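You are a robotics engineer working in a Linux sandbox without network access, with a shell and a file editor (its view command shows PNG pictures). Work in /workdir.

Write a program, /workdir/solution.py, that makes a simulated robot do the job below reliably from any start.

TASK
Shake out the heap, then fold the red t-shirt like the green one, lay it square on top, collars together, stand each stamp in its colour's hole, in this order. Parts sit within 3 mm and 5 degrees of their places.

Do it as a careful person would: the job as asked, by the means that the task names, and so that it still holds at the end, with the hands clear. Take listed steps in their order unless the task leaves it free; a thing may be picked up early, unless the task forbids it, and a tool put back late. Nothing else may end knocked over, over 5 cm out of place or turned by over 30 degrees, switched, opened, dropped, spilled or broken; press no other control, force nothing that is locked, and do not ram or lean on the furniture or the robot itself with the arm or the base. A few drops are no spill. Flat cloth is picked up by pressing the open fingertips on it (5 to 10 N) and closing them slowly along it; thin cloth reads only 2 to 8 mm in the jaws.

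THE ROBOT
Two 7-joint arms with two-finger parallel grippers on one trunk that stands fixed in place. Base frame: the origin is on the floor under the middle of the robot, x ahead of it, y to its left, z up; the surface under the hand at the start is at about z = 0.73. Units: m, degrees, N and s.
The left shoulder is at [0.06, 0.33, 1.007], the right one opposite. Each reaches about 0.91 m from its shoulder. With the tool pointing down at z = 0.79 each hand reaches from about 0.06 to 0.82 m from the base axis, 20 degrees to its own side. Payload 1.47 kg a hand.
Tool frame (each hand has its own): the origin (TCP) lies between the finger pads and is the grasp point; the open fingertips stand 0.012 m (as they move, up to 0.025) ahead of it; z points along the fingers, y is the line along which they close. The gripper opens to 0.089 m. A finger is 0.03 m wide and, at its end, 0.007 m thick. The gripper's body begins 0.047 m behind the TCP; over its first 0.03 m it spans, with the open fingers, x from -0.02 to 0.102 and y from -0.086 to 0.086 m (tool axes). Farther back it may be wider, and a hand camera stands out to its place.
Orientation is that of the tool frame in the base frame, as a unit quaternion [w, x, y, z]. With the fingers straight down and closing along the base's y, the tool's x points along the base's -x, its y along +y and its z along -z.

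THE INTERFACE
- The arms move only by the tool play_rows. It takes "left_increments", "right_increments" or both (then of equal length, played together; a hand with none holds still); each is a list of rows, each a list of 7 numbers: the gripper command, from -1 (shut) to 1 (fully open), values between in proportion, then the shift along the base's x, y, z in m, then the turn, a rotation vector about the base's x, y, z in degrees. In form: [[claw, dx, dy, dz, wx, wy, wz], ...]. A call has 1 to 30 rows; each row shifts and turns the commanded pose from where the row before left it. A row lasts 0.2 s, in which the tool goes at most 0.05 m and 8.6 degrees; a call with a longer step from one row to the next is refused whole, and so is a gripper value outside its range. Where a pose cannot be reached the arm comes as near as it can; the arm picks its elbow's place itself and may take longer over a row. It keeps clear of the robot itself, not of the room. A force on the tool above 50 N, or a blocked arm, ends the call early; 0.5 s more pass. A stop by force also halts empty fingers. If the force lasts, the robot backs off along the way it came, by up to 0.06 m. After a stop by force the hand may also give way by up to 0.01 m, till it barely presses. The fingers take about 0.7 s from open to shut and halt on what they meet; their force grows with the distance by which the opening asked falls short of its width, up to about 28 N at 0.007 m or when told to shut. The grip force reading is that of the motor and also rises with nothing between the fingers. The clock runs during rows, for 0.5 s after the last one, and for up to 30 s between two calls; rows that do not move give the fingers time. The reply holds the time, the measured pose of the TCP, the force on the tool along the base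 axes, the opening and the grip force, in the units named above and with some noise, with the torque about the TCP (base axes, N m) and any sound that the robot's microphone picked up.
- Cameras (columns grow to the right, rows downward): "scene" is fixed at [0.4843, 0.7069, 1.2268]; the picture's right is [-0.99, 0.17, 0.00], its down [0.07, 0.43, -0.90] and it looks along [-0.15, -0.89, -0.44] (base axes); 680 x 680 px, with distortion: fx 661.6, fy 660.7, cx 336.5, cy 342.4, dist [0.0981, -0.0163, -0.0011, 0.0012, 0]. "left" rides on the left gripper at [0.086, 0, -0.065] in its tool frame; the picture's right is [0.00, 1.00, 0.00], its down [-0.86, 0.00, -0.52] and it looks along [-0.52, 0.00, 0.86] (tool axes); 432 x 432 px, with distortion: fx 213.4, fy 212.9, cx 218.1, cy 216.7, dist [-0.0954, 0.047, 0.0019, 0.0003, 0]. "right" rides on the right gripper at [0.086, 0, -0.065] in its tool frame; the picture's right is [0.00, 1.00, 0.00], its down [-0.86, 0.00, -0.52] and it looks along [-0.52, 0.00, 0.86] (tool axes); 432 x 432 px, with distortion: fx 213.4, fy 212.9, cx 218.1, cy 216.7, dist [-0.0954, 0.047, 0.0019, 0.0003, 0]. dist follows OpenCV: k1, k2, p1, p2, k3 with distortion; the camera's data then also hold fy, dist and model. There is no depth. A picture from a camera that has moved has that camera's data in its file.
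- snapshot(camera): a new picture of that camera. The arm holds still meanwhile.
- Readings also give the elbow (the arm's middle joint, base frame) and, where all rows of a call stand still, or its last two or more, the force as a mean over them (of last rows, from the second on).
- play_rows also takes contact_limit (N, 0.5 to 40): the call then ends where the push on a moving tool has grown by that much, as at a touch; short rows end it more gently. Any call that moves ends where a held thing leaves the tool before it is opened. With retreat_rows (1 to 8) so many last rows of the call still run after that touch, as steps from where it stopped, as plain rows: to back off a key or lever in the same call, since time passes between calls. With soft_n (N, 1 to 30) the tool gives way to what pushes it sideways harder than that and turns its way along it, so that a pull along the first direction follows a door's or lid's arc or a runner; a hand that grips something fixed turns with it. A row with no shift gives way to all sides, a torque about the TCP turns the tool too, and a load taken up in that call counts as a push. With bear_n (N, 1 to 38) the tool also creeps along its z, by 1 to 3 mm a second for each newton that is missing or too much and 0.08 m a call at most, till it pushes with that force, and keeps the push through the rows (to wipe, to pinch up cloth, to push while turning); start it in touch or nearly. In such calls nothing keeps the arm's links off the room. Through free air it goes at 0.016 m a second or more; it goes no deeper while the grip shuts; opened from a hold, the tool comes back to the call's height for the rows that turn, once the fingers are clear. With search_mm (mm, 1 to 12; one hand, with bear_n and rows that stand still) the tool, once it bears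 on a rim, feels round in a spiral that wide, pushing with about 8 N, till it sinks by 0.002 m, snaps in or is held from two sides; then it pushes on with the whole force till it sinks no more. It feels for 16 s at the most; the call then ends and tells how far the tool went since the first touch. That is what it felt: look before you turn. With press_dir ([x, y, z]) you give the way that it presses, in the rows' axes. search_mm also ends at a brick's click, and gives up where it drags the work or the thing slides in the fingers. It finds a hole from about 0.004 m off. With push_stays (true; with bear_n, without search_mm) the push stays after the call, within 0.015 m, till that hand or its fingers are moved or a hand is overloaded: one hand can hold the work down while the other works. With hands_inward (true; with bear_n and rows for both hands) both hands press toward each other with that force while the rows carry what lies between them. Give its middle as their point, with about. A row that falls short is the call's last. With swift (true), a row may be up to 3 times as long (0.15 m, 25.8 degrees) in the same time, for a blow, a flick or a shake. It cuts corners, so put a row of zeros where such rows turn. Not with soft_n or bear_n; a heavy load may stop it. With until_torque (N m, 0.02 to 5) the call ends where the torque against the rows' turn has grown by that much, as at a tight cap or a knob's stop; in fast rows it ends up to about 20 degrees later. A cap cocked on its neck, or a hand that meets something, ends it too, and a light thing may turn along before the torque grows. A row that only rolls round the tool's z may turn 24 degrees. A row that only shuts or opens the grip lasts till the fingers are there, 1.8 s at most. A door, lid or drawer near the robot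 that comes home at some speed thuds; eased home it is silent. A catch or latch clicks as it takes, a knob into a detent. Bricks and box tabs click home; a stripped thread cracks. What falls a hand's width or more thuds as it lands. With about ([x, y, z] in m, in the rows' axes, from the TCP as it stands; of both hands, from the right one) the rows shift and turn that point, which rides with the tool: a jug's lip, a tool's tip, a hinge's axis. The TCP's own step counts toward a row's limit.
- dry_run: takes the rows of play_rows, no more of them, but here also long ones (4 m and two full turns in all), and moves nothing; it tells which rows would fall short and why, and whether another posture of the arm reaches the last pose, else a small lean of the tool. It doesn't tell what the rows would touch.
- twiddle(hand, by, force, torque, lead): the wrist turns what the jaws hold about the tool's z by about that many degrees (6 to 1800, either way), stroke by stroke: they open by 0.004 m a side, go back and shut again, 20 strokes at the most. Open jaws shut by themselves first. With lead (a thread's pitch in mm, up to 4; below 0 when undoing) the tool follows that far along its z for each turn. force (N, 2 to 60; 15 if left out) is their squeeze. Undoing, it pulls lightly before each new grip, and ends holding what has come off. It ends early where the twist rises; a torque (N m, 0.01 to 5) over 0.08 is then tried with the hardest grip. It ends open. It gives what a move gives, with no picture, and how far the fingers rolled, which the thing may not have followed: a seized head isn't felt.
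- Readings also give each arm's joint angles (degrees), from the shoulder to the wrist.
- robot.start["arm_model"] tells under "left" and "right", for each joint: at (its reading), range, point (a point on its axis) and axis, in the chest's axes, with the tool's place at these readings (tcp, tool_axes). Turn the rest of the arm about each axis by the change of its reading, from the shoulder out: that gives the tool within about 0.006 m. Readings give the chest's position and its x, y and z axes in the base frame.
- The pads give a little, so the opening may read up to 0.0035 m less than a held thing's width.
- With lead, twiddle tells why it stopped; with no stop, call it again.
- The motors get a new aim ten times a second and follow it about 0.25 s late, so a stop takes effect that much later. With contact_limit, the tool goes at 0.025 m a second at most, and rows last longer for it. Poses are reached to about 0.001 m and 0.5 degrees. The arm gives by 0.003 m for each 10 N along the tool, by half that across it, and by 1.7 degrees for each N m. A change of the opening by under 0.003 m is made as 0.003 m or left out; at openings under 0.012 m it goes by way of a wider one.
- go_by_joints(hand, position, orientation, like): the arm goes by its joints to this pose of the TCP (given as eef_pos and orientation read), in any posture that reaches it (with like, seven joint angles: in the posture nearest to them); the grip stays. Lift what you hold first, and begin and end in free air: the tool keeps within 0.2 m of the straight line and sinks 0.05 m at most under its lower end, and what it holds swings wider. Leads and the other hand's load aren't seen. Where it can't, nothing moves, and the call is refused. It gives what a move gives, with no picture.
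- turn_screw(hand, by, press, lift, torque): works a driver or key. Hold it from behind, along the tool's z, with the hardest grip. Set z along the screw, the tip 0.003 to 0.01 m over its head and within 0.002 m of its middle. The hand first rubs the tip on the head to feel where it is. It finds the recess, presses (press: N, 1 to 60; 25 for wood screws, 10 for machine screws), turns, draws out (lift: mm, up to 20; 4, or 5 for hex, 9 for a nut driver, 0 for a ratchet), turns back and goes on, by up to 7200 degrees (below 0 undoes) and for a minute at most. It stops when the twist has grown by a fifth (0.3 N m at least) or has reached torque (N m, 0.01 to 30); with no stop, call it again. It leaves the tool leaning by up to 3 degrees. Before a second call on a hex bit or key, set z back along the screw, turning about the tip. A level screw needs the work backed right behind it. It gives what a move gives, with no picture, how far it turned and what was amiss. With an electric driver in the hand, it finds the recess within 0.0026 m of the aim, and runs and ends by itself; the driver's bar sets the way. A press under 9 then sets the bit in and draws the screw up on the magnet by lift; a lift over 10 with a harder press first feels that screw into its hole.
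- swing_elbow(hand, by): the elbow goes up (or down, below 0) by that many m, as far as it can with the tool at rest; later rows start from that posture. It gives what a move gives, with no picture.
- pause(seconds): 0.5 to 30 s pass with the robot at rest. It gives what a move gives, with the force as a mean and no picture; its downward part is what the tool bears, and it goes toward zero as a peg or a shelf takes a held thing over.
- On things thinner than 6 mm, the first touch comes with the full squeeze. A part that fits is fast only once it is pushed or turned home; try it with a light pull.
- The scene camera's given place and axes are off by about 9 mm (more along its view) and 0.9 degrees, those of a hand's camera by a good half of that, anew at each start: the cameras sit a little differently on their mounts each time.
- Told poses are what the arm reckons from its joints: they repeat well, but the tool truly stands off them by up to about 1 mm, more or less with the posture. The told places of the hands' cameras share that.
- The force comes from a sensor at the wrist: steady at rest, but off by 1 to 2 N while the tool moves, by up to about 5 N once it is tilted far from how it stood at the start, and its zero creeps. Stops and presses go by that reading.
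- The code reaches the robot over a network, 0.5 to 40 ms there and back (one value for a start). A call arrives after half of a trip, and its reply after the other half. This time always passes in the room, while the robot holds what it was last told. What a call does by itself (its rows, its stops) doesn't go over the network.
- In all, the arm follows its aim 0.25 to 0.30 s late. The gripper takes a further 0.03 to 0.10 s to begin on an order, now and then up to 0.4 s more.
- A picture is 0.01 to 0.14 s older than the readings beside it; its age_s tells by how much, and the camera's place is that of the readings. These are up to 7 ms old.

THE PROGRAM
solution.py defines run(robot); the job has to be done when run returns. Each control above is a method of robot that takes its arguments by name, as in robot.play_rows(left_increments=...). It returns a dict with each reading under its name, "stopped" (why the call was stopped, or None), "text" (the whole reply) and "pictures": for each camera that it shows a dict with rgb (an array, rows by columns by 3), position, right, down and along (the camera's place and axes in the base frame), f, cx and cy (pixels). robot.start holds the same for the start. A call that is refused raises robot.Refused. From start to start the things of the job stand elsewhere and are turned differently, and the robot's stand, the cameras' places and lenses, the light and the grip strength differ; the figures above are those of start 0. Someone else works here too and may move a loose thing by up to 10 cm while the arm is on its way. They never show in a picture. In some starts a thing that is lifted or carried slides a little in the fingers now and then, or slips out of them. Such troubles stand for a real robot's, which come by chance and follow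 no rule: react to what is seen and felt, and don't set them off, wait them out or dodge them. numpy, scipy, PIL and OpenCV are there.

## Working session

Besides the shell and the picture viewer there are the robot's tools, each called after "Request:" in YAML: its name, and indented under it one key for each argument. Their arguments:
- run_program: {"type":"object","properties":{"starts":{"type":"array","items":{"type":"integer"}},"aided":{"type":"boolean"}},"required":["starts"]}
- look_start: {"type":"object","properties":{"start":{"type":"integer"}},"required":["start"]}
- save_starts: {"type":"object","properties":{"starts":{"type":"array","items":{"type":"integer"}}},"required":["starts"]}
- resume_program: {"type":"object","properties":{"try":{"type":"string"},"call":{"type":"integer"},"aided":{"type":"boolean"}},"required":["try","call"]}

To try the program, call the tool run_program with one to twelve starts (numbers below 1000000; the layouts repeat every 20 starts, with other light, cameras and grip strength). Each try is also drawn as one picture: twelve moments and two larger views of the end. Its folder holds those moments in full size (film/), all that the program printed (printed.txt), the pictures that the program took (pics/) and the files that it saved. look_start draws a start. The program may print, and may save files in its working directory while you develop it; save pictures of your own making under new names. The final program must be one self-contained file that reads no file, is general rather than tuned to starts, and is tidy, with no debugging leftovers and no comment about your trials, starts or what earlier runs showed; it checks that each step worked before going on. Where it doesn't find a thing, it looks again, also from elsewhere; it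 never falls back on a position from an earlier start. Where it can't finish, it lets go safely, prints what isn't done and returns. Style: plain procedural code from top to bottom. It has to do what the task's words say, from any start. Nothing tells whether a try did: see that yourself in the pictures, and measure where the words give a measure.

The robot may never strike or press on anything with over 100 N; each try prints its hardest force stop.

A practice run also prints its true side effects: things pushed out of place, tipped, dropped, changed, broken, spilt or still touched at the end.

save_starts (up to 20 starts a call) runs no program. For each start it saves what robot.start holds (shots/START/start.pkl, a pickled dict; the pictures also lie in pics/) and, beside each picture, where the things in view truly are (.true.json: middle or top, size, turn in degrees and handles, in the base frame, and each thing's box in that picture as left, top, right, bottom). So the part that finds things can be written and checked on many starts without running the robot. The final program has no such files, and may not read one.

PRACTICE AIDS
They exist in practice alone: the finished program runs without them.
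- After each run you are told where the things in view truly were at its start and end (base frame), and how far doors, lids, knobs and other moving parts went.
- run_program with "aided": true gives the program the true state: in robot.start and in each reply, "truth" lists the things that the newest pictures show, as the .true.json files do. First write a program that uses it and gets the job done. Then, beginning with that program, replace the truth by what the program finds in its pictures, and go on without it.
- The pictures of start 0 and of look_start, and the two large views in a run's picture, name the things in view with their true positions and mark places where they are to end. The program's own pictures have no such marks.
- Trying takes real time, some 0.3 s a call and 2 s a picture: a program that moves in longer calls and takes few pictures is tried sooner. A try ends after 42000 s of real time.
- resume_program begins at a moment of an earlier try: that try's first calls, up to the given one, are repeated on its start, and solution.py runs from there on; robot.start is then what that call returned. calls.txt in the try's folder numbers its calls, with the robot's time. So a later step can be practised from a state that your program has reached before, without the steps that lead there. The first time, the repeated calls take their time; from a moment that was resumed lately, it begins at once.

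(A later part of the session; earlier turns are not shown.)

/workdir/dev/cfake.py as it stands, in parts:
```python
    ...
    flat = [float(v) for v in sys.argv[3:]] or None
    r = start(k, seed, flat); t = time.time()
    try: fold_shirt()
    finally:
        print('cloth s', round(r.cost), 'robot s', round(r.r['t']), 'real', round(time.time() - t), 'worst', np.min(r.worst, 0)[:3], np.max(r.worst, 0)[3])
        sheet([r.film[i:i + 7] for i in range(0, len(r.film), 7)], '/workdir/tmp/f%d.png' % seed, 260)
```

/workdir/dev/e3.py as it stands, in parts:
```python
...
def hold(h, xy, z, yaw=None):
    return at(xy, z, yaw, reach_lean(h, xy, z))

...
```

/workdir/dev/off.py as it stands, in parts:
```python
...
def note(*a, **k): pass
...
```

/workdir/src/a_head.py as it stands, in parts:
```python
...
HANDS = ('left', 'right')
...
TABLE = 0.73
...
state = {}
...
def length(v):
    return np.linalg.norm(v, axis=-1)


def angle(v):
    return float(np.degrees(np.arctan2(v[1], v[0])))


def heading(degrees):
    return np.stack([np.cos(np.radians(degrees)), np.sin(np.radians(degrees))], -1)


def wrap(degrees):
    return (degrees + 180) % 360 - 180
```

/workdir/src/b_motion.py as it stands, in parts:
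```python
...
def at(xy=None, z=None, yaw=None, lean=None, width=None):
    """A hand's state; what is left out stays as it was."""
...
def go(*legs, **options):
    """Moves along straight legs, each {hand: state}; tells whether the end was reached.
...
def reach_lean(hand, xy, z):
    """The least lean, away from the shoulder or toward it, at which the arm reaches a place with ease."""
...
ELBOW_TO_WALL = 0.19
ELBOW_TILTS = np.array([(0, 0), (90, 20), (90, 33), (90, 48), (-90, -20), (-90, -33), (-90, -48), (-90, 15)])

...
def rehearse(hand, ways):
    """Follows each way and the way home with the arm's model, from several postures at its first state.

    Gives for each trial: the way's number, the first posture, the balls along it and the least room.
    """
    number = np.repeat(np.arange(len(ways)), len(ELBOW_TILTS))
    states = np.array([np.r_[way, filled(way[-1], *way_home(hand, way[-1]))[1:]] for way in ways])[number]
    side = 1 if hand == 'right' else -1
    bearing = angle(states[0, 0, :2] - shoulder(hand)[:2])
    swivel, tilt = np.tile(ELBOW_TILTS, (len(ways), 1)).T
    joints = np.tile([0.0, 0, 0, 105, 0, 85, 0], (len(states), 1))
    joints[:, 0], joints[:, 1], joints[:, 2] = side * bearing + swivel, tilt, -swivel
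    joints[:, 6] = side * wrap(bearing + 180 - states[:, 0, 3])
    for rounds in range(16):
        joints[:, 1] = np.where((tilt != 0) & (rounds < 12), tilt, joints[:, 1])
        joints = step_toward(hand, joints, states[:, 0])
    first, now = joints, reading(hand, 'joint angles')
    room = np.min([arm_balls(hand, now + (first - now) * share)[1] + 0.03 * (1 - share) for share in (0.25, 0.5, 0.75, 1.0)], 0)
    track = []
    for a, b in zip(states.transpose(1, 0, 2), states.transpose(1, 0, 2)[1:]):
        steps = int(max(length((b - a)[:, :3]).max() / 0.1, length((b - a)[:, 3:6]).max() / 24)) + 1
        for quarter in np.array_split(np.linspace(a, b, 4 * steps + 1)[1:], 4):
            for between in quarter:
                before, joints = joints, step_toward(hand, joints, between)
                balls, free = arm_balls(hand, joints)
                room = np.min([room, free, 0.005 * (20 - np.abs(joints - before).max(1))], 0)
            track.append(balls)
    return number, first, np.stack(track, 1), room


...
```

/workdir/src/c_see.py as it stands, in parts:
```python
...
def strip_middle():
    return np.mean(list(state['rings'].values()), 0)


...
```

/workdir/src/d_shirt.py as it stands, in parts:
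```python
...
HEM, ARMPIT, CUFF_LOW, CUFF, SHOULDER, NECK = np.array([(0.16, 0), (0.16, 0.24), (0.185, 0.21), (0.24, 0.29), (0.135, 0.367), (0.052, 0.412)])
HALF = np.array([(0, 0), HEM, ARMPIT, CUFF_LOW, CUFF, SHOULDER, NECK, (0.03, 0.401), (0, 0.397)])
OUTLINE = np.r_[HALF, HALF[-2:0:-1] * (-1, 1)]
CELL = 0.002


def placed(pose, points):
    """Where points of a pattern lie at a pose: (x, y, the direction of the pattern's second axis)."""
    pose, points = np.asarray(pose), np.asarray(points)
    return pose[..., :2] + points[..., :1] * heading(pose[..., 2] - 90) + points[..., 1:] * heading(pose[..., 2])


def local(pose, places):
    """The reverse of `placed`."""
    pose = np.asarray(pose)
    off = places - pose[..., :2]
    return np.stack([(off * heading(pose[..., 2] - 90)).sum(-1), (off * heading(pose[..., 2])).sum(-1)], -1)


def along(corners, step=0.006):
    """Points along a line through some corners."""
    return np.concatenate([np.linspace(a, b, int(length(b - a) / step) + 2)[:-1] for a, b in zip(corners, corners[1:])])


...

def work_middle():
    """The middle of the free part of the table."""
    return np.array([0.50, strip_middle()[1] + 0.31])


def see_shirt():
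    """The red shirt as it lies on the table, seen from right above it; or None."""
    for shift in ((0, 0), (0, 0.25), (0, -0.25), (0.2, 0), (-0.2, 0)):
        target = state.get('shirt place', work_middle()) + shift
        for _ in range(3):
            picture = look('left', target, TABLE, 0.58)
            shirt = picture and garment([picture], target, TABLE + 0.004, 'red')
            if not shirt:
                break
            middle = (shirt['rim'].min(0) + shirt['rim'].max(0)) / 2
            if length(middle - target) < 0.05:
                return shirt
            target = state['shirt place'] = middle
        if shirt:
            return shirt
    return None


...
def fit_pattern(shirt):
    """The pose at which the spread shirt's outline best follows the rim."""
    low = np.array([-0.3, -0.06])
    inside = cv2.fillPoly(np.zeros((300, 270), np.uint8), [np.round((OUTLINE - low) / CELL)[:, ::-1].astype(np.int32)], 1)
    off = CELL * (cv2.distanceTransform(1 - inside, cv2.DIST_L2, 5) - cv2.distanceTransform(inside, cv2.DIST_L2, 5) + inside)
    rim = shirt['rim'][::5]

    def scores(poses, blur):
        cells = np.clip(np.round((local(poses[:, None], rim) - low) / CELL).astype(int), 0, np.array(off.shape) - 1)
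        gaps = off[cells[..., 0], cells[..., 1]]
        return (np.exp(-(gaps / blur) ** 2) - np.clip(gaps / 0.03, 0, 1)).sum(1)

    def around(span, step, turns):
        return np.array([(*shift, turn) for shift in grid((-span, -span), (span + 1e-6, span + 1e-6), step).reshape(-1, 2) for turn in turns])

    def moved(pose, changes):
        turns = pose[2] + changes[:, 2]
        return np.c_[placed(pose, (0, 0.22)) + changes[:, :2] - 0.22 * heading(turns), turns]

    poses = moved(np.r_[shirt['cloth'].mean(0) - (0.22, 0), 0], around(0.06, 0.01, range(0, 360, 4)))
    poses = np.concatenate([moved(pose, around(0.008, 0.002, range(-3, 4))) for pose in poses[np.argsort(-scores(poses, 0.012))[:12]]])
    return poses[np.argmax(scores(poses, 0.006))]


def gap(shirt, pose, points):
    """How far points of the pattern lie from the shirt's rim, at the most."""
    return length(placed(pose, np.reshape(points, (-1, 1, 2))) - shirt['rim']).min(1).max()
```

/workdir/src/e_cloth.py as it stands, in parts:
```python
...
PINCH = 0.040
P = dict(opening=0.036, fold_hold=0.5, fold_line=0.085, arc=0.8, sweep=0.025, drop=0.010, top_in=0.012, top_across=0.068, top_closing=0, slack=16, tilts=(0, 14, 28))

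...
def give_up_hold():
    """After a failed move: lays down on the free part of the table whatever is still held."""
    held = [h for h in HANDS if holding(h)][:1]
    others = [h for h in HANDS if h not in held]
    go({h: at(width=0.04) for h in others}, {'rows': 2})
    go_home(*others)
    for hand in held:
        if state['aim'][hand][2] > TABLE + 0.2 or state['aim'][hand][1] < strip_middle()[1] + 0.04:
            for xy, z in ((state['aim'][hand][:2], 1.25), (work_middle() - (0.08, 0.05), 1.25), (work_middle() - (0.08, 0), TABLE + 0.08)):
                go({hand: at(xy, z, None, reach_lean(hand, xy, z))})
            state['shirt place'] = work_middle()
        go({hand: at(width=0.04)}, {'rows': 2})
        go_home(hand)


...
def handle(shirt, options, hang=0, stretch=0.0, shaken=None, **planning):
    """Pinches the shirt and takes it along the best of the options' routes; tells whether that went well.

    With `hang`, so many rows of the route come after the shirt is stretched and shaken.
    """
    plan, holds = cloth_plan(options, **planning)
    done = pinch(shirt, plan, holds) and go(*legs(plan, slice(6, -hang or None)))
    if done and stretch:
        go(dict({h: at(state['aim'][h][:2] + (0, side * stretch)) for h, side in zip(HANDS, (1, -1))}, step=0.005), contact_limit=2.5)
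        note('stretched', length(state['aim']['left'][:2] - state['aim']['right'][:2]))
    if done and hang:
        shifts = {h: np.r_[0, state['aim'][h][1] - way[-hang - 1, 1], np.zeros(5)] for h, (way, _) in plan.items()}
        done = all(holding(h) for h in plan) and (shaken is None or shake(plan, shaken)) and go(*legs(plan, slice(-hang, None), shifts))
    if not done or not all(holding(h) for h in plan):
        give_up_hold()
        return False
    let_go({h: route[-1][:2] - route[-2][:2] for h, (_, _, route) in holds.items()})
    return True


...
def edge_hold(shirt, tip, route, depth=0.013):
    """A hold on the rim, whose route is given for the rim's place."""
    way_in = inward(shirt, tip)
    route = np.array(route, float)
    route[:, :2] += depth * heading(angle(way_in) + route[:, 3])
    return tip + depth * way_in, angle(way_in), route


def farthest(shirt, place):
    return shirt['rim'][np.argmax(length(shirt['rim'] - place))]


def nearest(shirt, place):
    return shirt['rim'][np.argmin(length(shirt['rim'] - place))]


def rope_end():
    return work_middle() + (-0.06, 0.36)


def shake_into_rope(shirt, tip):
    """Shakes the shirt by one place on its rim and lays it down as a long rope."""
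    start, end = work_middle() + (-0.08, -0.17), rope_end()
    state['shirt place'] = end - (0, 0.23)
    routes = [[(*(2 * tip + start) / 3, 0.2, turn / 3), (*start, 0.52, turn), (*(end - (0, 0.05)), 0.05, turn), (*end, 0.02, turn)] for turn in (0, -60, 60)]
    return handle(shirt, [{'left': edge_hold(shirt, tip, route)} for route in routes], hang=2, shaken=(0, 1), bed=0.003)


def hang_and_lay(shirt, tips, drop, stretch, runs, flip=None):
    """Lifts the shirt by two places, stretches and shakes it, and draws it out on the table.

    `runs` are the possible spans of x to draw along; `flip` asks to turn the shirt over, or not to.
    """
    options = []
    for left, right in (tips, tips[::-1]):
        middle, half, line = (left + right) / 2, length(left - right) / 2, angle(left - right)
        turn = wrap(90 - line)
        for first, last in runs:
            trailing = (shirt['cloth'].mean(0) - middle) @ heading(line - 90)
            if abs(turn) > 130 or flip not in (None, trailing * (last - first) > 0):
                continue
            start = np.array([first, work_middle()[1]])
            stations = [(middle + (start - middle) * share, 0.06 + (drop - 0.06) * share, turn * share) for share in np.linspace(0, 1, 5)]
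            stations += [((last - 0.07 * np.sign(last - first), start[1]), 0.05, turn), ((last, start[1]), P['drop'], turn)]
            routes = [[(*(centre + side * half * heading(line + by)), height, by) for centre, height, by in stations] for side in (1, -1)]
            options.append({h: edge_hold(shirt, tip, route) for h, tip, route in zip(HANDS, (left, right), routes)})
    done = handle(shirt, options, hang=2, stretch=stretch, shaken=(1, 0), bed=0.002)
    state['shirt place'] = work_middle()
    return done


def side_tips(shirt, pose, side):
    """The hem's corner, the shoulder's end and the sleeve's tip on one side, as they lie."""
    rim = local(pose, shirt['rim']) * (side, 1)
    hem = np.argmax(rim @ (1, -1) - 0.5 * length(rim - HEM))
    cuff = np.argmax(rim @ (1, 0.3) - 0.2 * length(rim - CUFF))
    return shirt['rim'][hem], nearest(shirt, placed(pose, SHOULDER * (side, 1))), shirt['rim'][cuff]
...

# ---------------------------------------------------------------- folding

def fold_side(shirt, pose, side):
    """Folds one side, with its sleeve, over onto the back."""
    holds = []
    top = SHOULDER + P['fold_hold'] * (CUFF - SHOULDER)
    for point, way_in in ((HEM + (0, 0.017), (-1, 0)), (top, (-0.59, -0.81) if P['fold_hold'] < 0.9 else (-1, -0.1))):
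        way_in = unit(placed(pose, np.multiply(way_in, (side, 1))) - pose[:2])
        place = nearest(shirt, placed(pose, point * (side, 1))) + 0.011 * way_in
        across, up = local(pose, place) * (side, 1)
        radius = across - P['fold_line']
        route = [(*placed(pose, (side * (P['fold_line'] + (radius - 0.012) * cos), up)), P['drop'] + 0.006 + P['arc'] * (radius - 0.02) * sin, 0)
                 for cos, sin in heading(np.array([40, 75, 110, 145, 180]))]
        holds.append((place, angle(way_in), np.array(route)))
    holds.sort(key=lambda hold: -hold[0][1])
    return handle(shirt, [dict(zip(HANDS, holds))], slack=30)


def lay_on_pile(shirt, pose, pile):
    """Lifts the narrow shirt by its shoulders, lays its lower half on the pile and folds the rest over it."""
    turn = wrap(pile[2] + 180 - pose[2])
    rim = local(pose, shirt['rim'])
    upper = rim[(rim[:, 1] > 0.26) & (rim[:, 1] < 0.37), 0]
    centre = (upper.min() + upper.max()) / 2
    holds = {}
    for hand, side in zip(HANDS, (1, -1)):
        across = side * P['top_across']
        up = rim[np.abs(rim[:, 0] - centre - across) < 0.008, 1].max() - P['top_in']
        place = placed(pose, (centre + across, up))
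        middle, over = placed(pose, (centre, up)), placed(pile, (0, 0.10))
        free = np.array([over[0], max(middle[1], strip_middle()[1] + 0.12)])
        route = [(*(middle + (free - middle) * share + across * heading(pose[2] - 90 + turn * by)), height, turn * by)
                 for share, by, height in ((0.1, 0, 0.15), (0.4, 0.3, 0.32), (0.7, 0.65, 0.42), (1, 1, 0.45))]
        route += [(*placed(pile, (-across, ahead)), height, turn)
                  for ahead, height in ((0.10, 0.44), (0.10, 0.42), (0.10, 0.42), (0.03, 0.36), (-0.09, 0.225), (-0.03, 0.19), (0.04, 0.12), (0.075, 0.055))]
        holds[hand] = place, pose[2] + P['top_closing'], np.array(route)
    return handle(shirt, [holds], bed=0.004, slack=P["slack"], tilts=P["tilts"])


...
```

```bash
cd /workdir; python3 - <<'EOF'
p='src/d_shirt.py'; s=open(p).read()
a=s.index('def work_middle'); b=s.index('def see_shirt')
s=s[:a]+'''def work_pose():
    """The free part of the table; the hands work side by side along its second axis."""
    return np.array([0.51, strip_middle()[1] + 0.36, 70])


'''+s[b:]
s=s.replace("state.get('shirt place', work_middle())","state.get('shirt place', work_pose()[:2])")
open(p,'w').write(s)

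p='src/e_cloth.py'; s=open(p).read()
s=s.replace('''            for xy, z in ((state['aim'][hand][:2], 1.25), (work_middle() - (0.08, 0.05), 1.25), (work_middle() - (0.08, 0), TABLE + 0.08)):
                go({hand: at(xy, z, None, reach_lean(hand, xy, z))})
            state['shirt place'] = work_middle()
''','''            free = state['shirt place'] = work_pose()[:2] - 0.08
            for xy, z in ((state['aim'][hand][:2], 1.25), (free, 1.25), (free, TABLE + 0.08)):
                go({hand: at(xy, z, None, reach_lean(hand, xy, z))})
''')
s=s.replace("at(state['aim'][h][:2] + (0, side * stretch))","at(state['aim'][h][:2] + side * stretch * heading(work_pose()[2]))")
s=s.replace("np.r_[0, state['aim'][h][1] - way[-hang - 1, 1], np.zeros(5)]","np.r_[(state['aim'][h] - way[-hang - 1])[:2], np.zeros(5)]")
a=s.index('def rope_end'); b=s.index('# ---------------------------------------------------------------- folding')
s=s[:a]+'''def rope_end():
    return work_pose()[:2] + (-0.05, 0.32)


def shake_into_rope(shirt, tip):
    """Shakes the shirt by one place on its rim and lays it down as a long rope."""
    start, end = rope_end() - (0.04, 0.53), rope_end()
    state['shirt place'] = end - (0, 0.21)
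    routes = [[(*(2 * tip + start) / 3, 0.2, turn / 3), (*start, 0.52, turn), (*(end - (0, 0.05)), 0.05, turn), (*end, 0.02, turn)] for turn in (0, -60, 60)]
    return handle(shirt, [{'left': edge_hold(shirt, tip, route)} for route in routes], hang=2, shaken=(0, 1), bed=0.003)


def hang_and_lay(shirt, pairs, drop, stretch, runs, aside=0.0, flip=None):
    """Lifts the shirt by a pair of places (left, right), stretches and shakes it, and draws it out on the table.

    `runs` are the possible spans along the work area's first axis; `flip` asks to turn the shirt over, or not to.
    """
    work, options = work_pose(), []
    for left, right in pairs:
        middle, half, line = (left + right) / 2, length(left - right) / 2, angle(left - right)
        turn, trailing = wrap(work[2] - line), local((*middle, line), shirt['cloth'].mean(0))[0]
        for first, last in runs:
            if abs(turn) > 130 or flip not in (None, trailing * (last - first) > 0):
                continue
            start, low, end = placed(work, [(first, aside), (last - 0.07 * np.sign(last - first), aside), (last, aside)])
            stations = [(middle + (start - middle) * share, 0.06 + (drop - 0.06) * share, turn * share) for share in np.linspace(0, 1, 5)]
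            stations += [(low, 0.05, turn), (end, P['drop'], turn)]
            routes = [[(*(centre + side * half * heading(line + by)), height, by) for centre, height, by in stations] for side in (1, -1)]
            options.append({h: edge_hold(shirt, tip, route) for h, tip, route in zip(HANDS, (left, right), routes)})
    state['shirt place'] = work[:2]
    return handle(shirt, options, hang=2, stretch=stretch, shaken=heading(work[2] - 90), bed=0.002)


def side_tips(shirt, pose, side):
    """The hem's corner, the shoulder's end and the sleeve's tip on one side, as they lie."""
    rim = local(pose, shirt['rim']) * (side, 1)
    hem = np.argmax(rim @ (1, -1) - 0.5 * length(rim - HEM))
    cuff = np.argmax(rim @ (1, 0.3) - 0.2 * length(rim - CUFF))
    return shirt['rim'][hem], nearest(shirt, placed(pose, SHOULDER * (side, 1))), shirt['rim'][cuff]


def draw_aside(shirt, pose, side):
    """Draws the shirt over the table by one cuff and its hem, which frees the other sleeve."""
    work = work_pose()
    hem, _, cuff = side_tips(shirt, pose, side)
    ahead = local(work, placed(pose, CHEST))[0]
    way = side * np.clip(side * ahead + 0.02, 0.05, 0.2)
    goal = np.r_[placed(work, (ahead - way, CHEST[1])), work[2] + 180]
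    turn, holds = wrap(goal[2] - pose[2]), {}
    for hand, tip, point in zip(HANDS, (hem, cuff), (HEM, CUFF)):
        before, end = placed(goal, point * (side, 1) - [(0.5 * way, 0), (0, 0)])
        holds[hand] = edge_hold(shirt, tip, [(*before, 0.025, turn), (*end, P['drop'], turn)])
    state['shirt place'] = placed(goal, CHEST)
    return handle(shirt, [holds], slack=60)


def apex_and_end(shirt):
    """For a shirt that was laid by two far corners: the corner that trailed, and the nearer of the two."""
    rim = shirt['rim']
    ends = [rim[np.argmax(local(work_pose(), rim) @ (0.5, side))] for side in (1, -1)]
    apex = rim[np.argmin(rim @ heading(angle(ends[0] - ends[1]) - 90))]
    return apex, min(ends, key=lambda end: abs(length(end - apex) - 0.3))


def both_ways(a, b):
    return [(a, b), (b, a)]


def spread_shirt():
    """Shakes the shirt out till it lies flat and face down in the work area; gives it and its pose, or None."""
    history = ['']
    runs = [(-0.27, 0.26), (0.25, -0.26)]
    for attempt in range(P['attempts']):
        shirt = see_shirt()
        if shirt is None:
            return None
        pose = fit_pattern(shirt)
        area, face_up = len(shirt['cloth']) * CELL ** 2, len(shirt['print']) > 300
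        skew, ahead = abs(wrap(pose[2] - work_pose()[2] + 180)), local(work_pose(), placed(pose, CHEST))[0]
        misfit, hem_gap, shoulder_gap = ({side: gap(shirt, pose, points * (side, 1)) for side in (1, -1)} for points in (along(HALF), HEM, SHOULDER))
        cuffs = [side for side in (1, -1) if (side * local(pose, shirt['rim'])[:, 0]).max() > 0.205 and hem_gap[side] < 0.035]
        draws = [side for side in cuffs if side * ahead > -0.035 and history[-2:] != ['draw'] * 2 and (history[-1] != 'draw' or len(cuffs) == 2)]
        note('SHIRT', attempt, history[-1], 'area', area, 'print', len(shirt['print']), pose, 'misfit', *misfit.values(), 'hem', *hem_gap.values(), 'shoulder', *shoulder_gap.values(), 'cuffs', cuffs, 'ahead', ahead)
        laid_out = area > 0.1 and not face_up and skew < 30
        best = min((1, -1), key=lambda side: max(hem_gap[side], shoulder_gap[side]) + 0.15 * misfit[side])
        if laid_out and area > 0.12 and skew < 15 and abs(ahead) < 0.07 and max(misfit.values()) < 0.024 + 0.0015 * attempt:
            return shirt, pose
        if laid_out and draws:
            step, done = 'draw', draw_aside(shirt, pose, max(draws, key=lambda side: side * ahead + misfit[side]))
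        elif area > 0.09 and skew < 115 and max(hem_gap[best], shoulder_gap[best]) < 0.04 and history[-3:] != ['side'] * 3:
            step, done = 'side', hang_and_lay(shirt, [side_tips(shirt, pose, best)[:2]], 0.40, 0.012, runs, flip=face_up)
        elif area > 0.09 and max(hem_gap.values()) < 0.06 and history[-1] != 'hem':
            step, done = 'hem', hang_and_lay(shirt, both_ways(*(side_tips(shirt, pose, side)[0] for side in (1, -1))), 0.44, 0.025, runs, flip=face_up)
        elif history[-1] == 'diagonal' and area > 0.045:
            step, done = 'corner', hang_and_lay(shirt, both_ways(*apex_and_end(shirt)), 0.46, 0.04, runs[:1])
        elif history[-2:] == ['rope'] * 2:
            tip = farthest(shirt, rope_end())
            step, done = 'diagonal', hang_and_lay(shirt, [(farthest(shirt, tip), tip)], 0.33, 0.04, [(-0.23, 0.12)], aside=0.04)
        else:
            step, done = 'rope', shake_into_rope(shirt, farthest(shirt, rope_end() if history[-1] == 'rope' else shirt['cloth'].mean(0)))
        note('STEP', step, done)
        history.append(step if done else step + ' failed')
    return None


'''+s[b:]
s=s.replace("top_closing=0,","top_closing=0, attempts=13,")
s=s.replace("    holds.sort(key=lambda hold: -hold[0][1])\n","")
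s=s.replace("""        up = rim[np.abs(rim[:, 0] - centre - across) < 0.008, 1].max() - P['top_in']
""","""        up = rim[np.abs(rim[:, 0] - centre - across) < 0.008, 1].max() - P['top_in']
        if P['top_closing']:
            across = side * (np.ptp(upper) / 2 - 0.012)
""")
s=s.replace("holds[hand] = place, pose[2] + P['top_closing'], np.array(route)","holds[hand] = place, pose[2] - side * P['top_closing'], np.array(route)")
open(p,'w').write(s)
p='src/d_shirt.py'; s=open(p).read()
s=s.replace("CELL = 0.002\n","CHEST = np.array([0, 0.2])\nCELL = 0.002\n")
s=s.replace("placed(pose, (0, 0.22)) + changes[:, :2] - 0.22 * heading(turns)","placed(pose, CHEST) + changes[:, :2] - CHEST[1] * heading(turns)").replace("shirt['cloth'].mean(0) - (0.22, 0), 0]","shirt['cloth'].mean(0) - (CHEST[1], 0), 0]").replace("around(0.06, 0.01, range(0, 360, 4))","around(0.07, 0.01, range(0, 360, 4))")
open(p,'w').write(s)
p='dev/cfake.py'; s=open(p).read()
s=s.replace("    r = start(k, seed, flat); t = time.time()\n","""    r = start(k, seed, flat); t = time.time()
    da = off.draw_aside
    def cheat(shirt, pose, side):
        ok = da(shirt, pose, side); u = r.uv - r.uv.mean(0); x = r.x[:, :2] - r.x[:, :2].mean(0)
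        th = np.degrees(np.arctan2((u[:, 0] * x[:, 1] - u[:, 1] * x[:, 0]).sum(), (u * x).sum())) + 90
        r.x[:, :2] = placed((*r.x[:, :2].mean(0), th), u); return ok
    off.draw_aside = cheat
""")
open(p,'w').write(s)
EOF
export OMP_NUM_THREADS=1; (python3 dev/cfake.py 0 2;  python3 dev/cfake.py 13 3) > tmp/o1 2>&1 & (python3 dev/cfake.py 0 4; python3 dev/cfake.py 13 5) > tmp/o2 2>&1; wait; cat tmp/o1 tmp/o2 | grep -v -E 'SHIRT|stretched' | tr '\n' ' ' | sed 's/STEP/\nSTEP/g; s/cloth s/\n\ncloth s/g' | cut -c1-420
```

```text
option 0.052 0.0887 option 0.0494 0.0885 option 0.0489 0.0907    !! [0.028 0.056 0.1   0.019] ['shake', 'handle', 'shake_into_rope'] [ 0.4291 -0.0254  1.276 ] [ 0.52 -0.27  1.12] [[  3.  22.  68.  53. -28. 106. 146.]] [[-85. -20.  77.  93.  19.  91.  -8.]]    !! [0.078 0.056 0.201 0.025] ['handle', 'shake_into_rope', 'spread_shirt'] [0.4321 0.0564 1.2445] [ 0.52 -0.27  1.12] [[-38. -16.  57.  78.  19.  97. 111.]] [[-
STEP rope True option 0.0484 0.088 option 0.0515 0.0899 option 0.0516 0.0897 
STEP rope True option 0.0073 0.0954 
STEP diagonal True option -0.0587 -0.0344 option 0.0155 0.073 
STEP corner True option 0.02 0.1071 
STEP side True option 0.0472 0.0747 option 0.0487 0.0771 option 0.0484 0.0746 
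STEP rope True option 0.0322 0.0814 option 0.0322 0.0788 option 0.035 0.0834    !! [0.066 0.034 0.197 0.011] ['shake', 'handle', 'shake_into_rope'] [0.4087 0.0844 1.2756] [ 0.52 -0.27  1.12] [[-49. -21.  59.  73.  24. 108.  58.]] [[-81. -14.  77.  94.  14.  90.  49.]] 
STEP rope True option 0.0043 0.0912 
STEP diagonal True option 0.0232 0.0855 
STEP corner True option 0.0509 0.0845 option 0.05 0.0828 option 0.0506 0.0848 
STEP rope True option 0.0497 0.0892 option 0.0519 0.088 option 0.0485 0.0899    !! [0.085 0.014 0.221 0.084] ['handle', 'shake_into_rope', 'spread_shirt'] [0.4167 0.0688 1.2441] [ 0.52 -0.27  1.12] [[-30.   4.  64.  80.  -3.  96.  53.]] [[-75. -10.  75.  94.  10.  89.  55.]] 
STEP rope True option 0.0085 0.0954 
STEP diagonal True option -0.0623 -0.0196 option -0.0025 0.0483 
STEP corner True 

cloth s 117 robot s 452 real 34 worst [ 0.0179  0.0038 -0.0028] 0.08374169506573799 option 0.0248 0.0688 option 0.0112 0.0409 option 0.0379 0.0691    !! [0.072 0.107 0.1   0.032] ['handle', 'shake_into_rope', 'spread_shirt'] [ 0.4123 -0.09    1.2092] [ 0.52 -0.27  1.12] [[-42.  14. 101.  92. -15.  64. 139.]] [[-84.  14. 102.  93. -14.  90.  19.]] 
STEP rope True option 0.0358 0.0666 option 0.0153 0.058 option 0.0444 0.0705    !! [0.08  0.107 0.092 0.013] ['shake', 'handle', 'shake_into_rope'] [ 0.4039 -0.1085  1.2768] [ 0.52 -0.27  1.12] [[-10.  -6.  56.  81.  11.  70. 135.]] [[-84.  14. 102.  93. -14.  90.  19.]]    !! [0.068 0.107 0.098 0.058] ['handle', 'shake_into_rope', 'spread_shirt'] [ 0.4106 -0.0914  1.2092] [ 0.52 -0.27  1.12] [[-27.   5.  79.  92.  -
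STEP rope True option 0.0689 0.1358 
STEP diagonal True option 0.0439 0.1305 option -0.0595 0.014 
STEP corner True option 0.0125 0.0575 option -0.0639 -0.0302    !! [0.134 0.093 0.18  0.041] ['shake', 'handle', 'hang_and_lay'] [0.7255 0.1169 1.195 ] [ 0.6305 -0.1794  1.1968] [[-56.  20.  84.  96. -31.  34. -25.]] [[ 45.   4. -31.  83.  -0.  70.  51.]] 
STEP hem True option 0.0237 0.1127 
STEP side True option 0.0402 0.1315 
STEP draw True option 0.0767 0.1345 FOLDED 1 True (array([   0.6083,   -0.0041, -112.3354]), array([0.3225, 0.4168])) option 0.031 0.113 FOLDED -1 True (array([   0.5372,    0.0248, -112.0362]), array([0.166 , 0.4153])) PILE (array([ 0.3665, -0.468 ,  0.    ]), array([0.176, 0.216])) option 0.0102 0.0801 LAID True (array([ 0.3848, -0.4457,  8.7462]), array([0.1784, 0.1829])) 

cloth s 72 robot s 350 real 28 worst [ 0.0132  0.0125 -0.0086] 0.06367067864734806 option 0.0511 0.0878 option 0.049 0.0905 option 0.0485 0.0883 
STEP rope True option 0.0332 0.0816 option 0.0332 0.0797 option 0.039 0.0872    !! [0.065 0.056 0.189 0.013] ['shake', 'handle', 'shake_into_rope'] [0.4123 0.0865 1.2756] [ 0.52 -0.27  1.12] [[-49. -20.  59.  72.  23. 107.  40.]] [[-85. -20.  77.  93.  19.  91.  -8.]] 
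STEP rope True option -0.0031 0.084 
STEP diagonal True option 0.021 0.1091 option -0.0636 -0.0394 
STEP corner True option 0.0498 0.0645 option 0.0489 0.0668 option 0.0504 0.0643 
STEP rope True option 0.0484 0.0894 option 0.0497 0.0886 option 0.0492 0.0905 
STEP rope True option -0.0052 0.0817 
STEP diagonal True option -0.05 0.0077 option 0.0042 0.0615 
STEP corner True option 0.0516 0.0899 option 0.0508 0.089 option 0.0465 0.0912 
STEP rope True option 0.0481 0.0898 option 0.0494 0.0892 option 0.0488 0.0909 
STEP rope True option -0.0034 0.0834 
STEP diagonal True option 0.0201 0.1083 option -0.0613 -0.0439 
STEP corner True option 0.0407 0.0844 option 0.0407 0.0832 option 0.0407 0.0849 
STEP rope True 

cloth s 117 robot s 447 real 35 worst [ 0.017  -0.0034  0.0038] 0.06102774201933222 option 0.0289 0.0589 option 0.0086 0.0518 option 0.0262 0.0634    !! [0.086 0.107 0.074 0.014] ['shake', 'handle', 'shake_into_rope'] [ 0.4137 -0.1051  1.2768] [ 0.52 -0.27  1.12] [[-13.  -6.  58.  81.  11.  69.  18.]] [[-84.  14. 102.  93. -14.  90.  19.]]    !! [0.114 0.107 0.065 0.071] ['handle', 'shake_into_rope', 'spread_shirt'] 
STEP rope True option 0.027 0.0634 option 0.0286 0.0589 option 0.0346 0.0714 
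STEP rope True option 0.0695 0.1354 
STEP diagonal True option 0.0401 0.1313 option -0.0681 0.0045 
STEP corner True option 0.0011 0.0005 option 0.0011 -0.0017 option -0.0039 -0.0264    !! [0.    0.126 0.173 0.011] ['pinch', 'handle', 'shake_into_rope'] [ 0.7287 -0.1961  0.7595] [ 0.52 -0.27  1.12] [[-136.  -98.   95.   12.   90.   47.  175.]] [[ 0. -2.  7. 94.  0. 88. 80.]]    !! [-0.025  0.126  0.113  0.   ] ['handle', 'shake_into_rope', 'spread_shirt'] [ 0.6871 -0.1912  0.8457] [ 0.52 -0.27  1.12] [[-149.  -89. 
STEP rope True 

cloth s 43 robot s 176 real 13 worst [-0.1843  0.0367 -0.0193] 0.08578954989161171 
```

```bash
cd /workdir; python3 - <<'EOF'
p='src/b_motion.py'; s=open(p).read()
s=s.replace("""                room = np.min([room, free, 0.005 * (20 - np.abs(joints - before).max(1))], 0)
""","""                singular = np.hypot(np.sin(np.radians(joints[:, 1])), np.cos(np.radians(joints[:, 2])))
                room = np.min([room, free, 0.005 * (20 - np.abs(joints - before).max(1)), 0.15 * (singular - 0.25)], 0)
""")
s=s.replace("ELBOW_TILTS = np.array([(0, 0), (90, 20), (90, 33), (90, 48), (-90, -20), (-90, -33), (-90, -48), (-90, 15)])",
"ELBOW_TILTS = np.array([(0, 0), (90, 20), (90, 33), (90, 48), (-90, -20), (-90, -33), (-90, -48), (-90, 15), (90, -33), (-90, 33)])")
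open(p,'w').write(s)
p='src/e_cloth.py'; s=open(p).read()
s=s.replace('''def shake_into_rope(shirt, tip):
    """Shakes the shirt by one place on its rim and lays it down as a long rope."""''','''def shake_into_rope(shirt, tips):
    """Shakes the shirt by one of some places on its rim and lays it down as a long rope."""''')
s=s.replace('''    routes = [[(*(2 * tip + start) / 3, 0.2, turn / 3), (*start, 0.52, turn), (*(end - (0, 0.05)), 0.05, turn), (*end, 0.02, turn)] for turn in (0, -60, 60)]
    return handle(shirt, [{'left': edge_hold(shirt, tip, route)} for route in routes], hang=2, shaken=(0, 1), bed=0.003)
''','''    holds = [edge_hold(shirt, tip, [(*(2 * tip + start) / 3, 0.2, 0), (*start, 0.52, 0), (*(end - (0, 0.05)), 0.05, 0), (*end, 0.02, 0)]) for tip in tips]
    return handle(shirt, [{'left': hold} for hold in holds], hang=2, shaken=(0, 1), bed=0.003, slack=60)
''')
s=s.replace('''        else:
            step, done = 'rope', shake_into_rope(shirt, farthest(shirt, rope_end() if history[-1] == 'rope' else shirt['cloth'].mean(0)))
''','''        elif history[-1] == 'rope':
            step, done = 'rope', shake_into_rope(shirt, [farthest(shirt, rope_end())])
        else:
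            tip = farthest(shirt, shirt['cloth'].mean(0))
            step, done = 'rope', shake_into_rope(shirt, [tip, farthest(shirt, tip)])
''')
open(p,'w').write(s)
EOF
export OMP_NUM_THREADS=1; (python3 dev/cfake.py 0 2;  python3 dev/cfake.py 13 3) > tmp/o1 2>&1 & (python3 dev/cfake.py 0 4; python3 dev/cfake.py 13 5) > tmp/o2 2>&1; wait; cat tmp/o1 tmp/o2 | grep -v -E 'SHIRT|stretched' | tr '\n' ' ' | sed 's/STEP/\nSTEP/g; s/cloth s/\n\ncloth s/g' | cut -c1-330
```

```text
option 0.052 0.087 option 0.0493 0.0893 
STEP rope True option 0.0274 0.0728    !! [0.029 0.107 0.047 0.011] ['shake', 'handle', 'shake_into_rope'] [ 0.4267 -0.0172  1.2758] [ 0.52 -0.27  1.12] [[  2.  19.  64.  53. -23. 106.   3.]] [[-93. -33.  74.  92.  32.  97. -17.]] 
STEP rope True option 0.008 0.0942 
STEP diagonal True option -0.05 0.0037 option -0.0006 0.0274 
STEP corner True option 0.0515 0.0899 option 0.0301 0.0636 
STEP rope True option 0.0488 0.0901 
STEP rope True option 0.0062 0.0937 
STEP diagonal True option 0.0193 0.1087 option -0.0541 -0.0482 
STEP corner True option 0.0483 0.0878 option 0.0497 0.0597 
STEP rope True option 0.05 0.0881 
STEP rope True option 0.003 0.0889 
STEP diagonal True option 0.0195 0.1083 option -0.0689 -0.0586 
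STEP corner True option 0.0482 0.0902 option 0.0465 0.0621 
STEP rope True 

cloth s 114 robot s 418 real 35 worst [ 0.0226  0.0006 -0.0001] 0.011028510111644069 option 0.0116 0.0536 option -0.0107 0.0302    !! [ 0.026  0.126 -0.032  0.004] ['shake', 'handle', 'shake_into_rope'] [ 0.4181 -0.2061  1.2767] [ 0.52 -0.27  1.12] [[ 23.  28.  61.  52. -35.  81.  44.]] [[ 7. -2. -0. 94. -0. 88.  7.]]    !! [0.1
STEP rope True option 0.0084 0.0505 
STEP rope True option 0.069 0.1354 
STEP diagonal True option 0.0514 0.1326 
STEP corner True option 0.0141 0.0357 option 0.0315 0.0632 
STEP rope True option 0.0039 0.0459    !! [ 0.026  0.126 -0.025  0.004] ['shake', 'handle', 'shake_into_rope'] [ 0.4134 -0.205   1.2768] [ 0.52 -0.27  1.12] [[ 31.  24.  44.  51. -24.  80.  63.]] [[11. -2. -3. 94. -0. 88. 16.]] 
STEP rope True option 0.069 0.1367 
STEP diagonal True option 0.0411 0.1282 option -0.0517 0.0304 
STEP corner True option 0.0171 0.0607 option 0.0143 0.032 
STEP rope True option 0.0093 0.0515    !! [0.112 0.126 0.079 0.025] ['handle', 'shake_into_rope', 'spread_shirt'] [ 0.4231 -0.0884  1.2092] [ 0.52 -0.27  1.12] [[-53.  16. 113.  90. -19.  67.  45.]] [[ 3. -2.  4. 94.  0. 88. 74.]] 
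STEP rope True option 0.0696 0.1355 
STEP diagonal True option 0.0015 0.0424 option -0.0139 0.028    !! [ 0.026  0.126 -0.029  0.003] ['shake', 'handle', 'shake_into_rope'] [ 0.4116 -0.205   1.2768] [ 0.52 -0.27  1.12] [[ 32.  23.  41.  52. -22.  80.  70.]] [[10. -2. -3. 94. -0. 88.  9.]] 
STEP rope True option 0.0054 0.0483    !! [0.114 0.126 0.075 0.017] ['handle', 'shake_into_rope', 'spread_shirt'] [ 0.421  -0.088   1.2092] [ 0.52 -0.27  1.12] [[-43.  19. 106.  90. -23.  66.  57.]] [[10. -2. -3. 94. -0. 88.  9.]] 
STEP rope True 

cloth s 113 robot s 446 real 31 worst [ 0.0127  0.0337 -0.032 ] 0.33862943033842235 option 0.0511 0.086 option 0.0178 0.0654 
STEP rope True option 0.0432 0.0877    !! [0.028 0.107 0.079 0.012] ['shake', 'handle', 'shake_into_rope'] [ 0.4229 -0.0139  1.2757] [ 0.52 -0.27  1.12] [[  2.  19.  65.  53. -24. 108.  28.]] [[-93. -33.  74.  92.  32.  97. -17.]] 
STEP rope True option 0.0067 0.0929 
STEP diagonal True option 0.0181 0.1058 option -0.0641 -0.0343 
STEP corner True option 0.0513 0.0898 option 0.0359 0.0804 
STEP rope True option 0.0437 0.0893 
STEP rope True option 0.0118 0.0962 
STEP diagonal True option 0.0483 0.0882 option 0.0507 0.0894 
STEP rope True option 0.0496 0.0883 
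STEP rope True option 0.0091 0.0959 
STEP diagonal True option 0.0218 0.1105 option -0.0652 -0.0511 
STEP corner True option 0.0407 0.0825 option 0.0485 0.0882 
STEP rope True option 0.0405 0.0891    !! [0.08  0.064 0.183 0.012] ['handle', 'shake_into_rope', 'spread_shirt'] [0.4235 0.0689 1.2443] [ 0.52 -0.27  1.12] [[115. -19. -59.  78. -20. 100.  33.]] [[-86. -22.  77.  93.  21.  92.  37.]] 
STEP rope True 

cloth s 116 robot s 438 real 32 worst [ 0.0182 -0.0105  0.0423] 0.011685469845337436 option 0.0231 0.0537 option 0.0115 0.0445    !! [ 0.027  0.126 -0.024  0.002] ['shake', 'handle', 'shake_into_rope'] [ 0.424  -0.2119  1.2767] [ 0.52 -0.27  1.12] [[ 71.  21. -23.  52.   9.  75. 138.]] [[ 7. -2. -0. 94. -0. 88.  7.]] 
STEP rope True option 0.0346 0.0594    !! [0.042 0.126 0.082 0.064] ['handle', 'shake_into_rope', 'spread_shirt'] [ 0.4251 -0.089   1.2092] [ 0.52 -0.27  1.12] [[-24.  16.  83.  91. -18.  63. 154.]] [[ 7. -2. -0. 94. -0. 88.  7.]] 
STEP rope True option 0.0693 0.1368 
STEP diagonal True option 0.0478 0.1293 option -0.0748 -0.0114 
STEP corner True option 0.011 0.028 option 0.0135 0.0569    !! [ 0.026  0.126 -0.031  0.003] ['shake', 'handle', 'shake_into_rope'] [ 0.4249 -0.2193  1.2766] [ 0.52 -0.27  1.12] [[ 32.  25.  42.  51. -24.  76. 146.]] [[ 3. -2.  4. 94.  0. 88. 44.]] 
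STEP rope True option 0.0124 0.0459 
STEP rope True option 0.0631 0.1355 
STEP diagonal True option 0.0062 0.062 option 0.0089 0.0948 
STEP corner True option 0.0235 0.067 option 0.0172 0.0167    !! [0.051 0.108 0.064 0.014] ['handle', 'shake_into_rope', 'spread_shirt'] [ 0.4319 -0.0995  1.2091] [ 0.52 -0.27  1.12] [[-55.  11. 111.  90. -12.  63. 150.]] [[  13.   -2.   -6.   94.   -0.   88. -121.]] 
STEP rope True option 0.0025 0.0444    !! [ 0.026  0.108 -0.027  0.004] ['shake', 'handle', 'shake_into_rope'] [ 0.4124 -0.205   1.2768] [ 0.52 -0.27  1.12] [[ 29.  24.  47.  51. -26.  80.  68.]] [[  13.   -2.   -6.   94.   -0.   88. -121.]]    !! [0.116 0.108 0.042 0.064] ['handle', 'shake_into_rope', 'spread_shirt'] [ 0.4192 -
STEP rope True option 0.0684 0.1381 
STEP diagonal True option 0.0522 0.1331 
STEP corner True option 0.019 0.0289 option 0.0239 0.0588    !! [ 0.026  0.126 -0.021  0.003] ['shake', 'handle', 'shake_into_rope'] [ 0.4239 -0.2118  1.2767] [ 0.52 -0.27  1.12] [[ 31.  24.  42.  52. -24.  77. 151.]] [[ 8. -2. -1. 94. -0. 88. 50.]] 
STEP rope True 

cloth s 113 robot s 437 real 34 worst [ 0.0212  0.0313 -0.0307] 0.06443230668048827 
```

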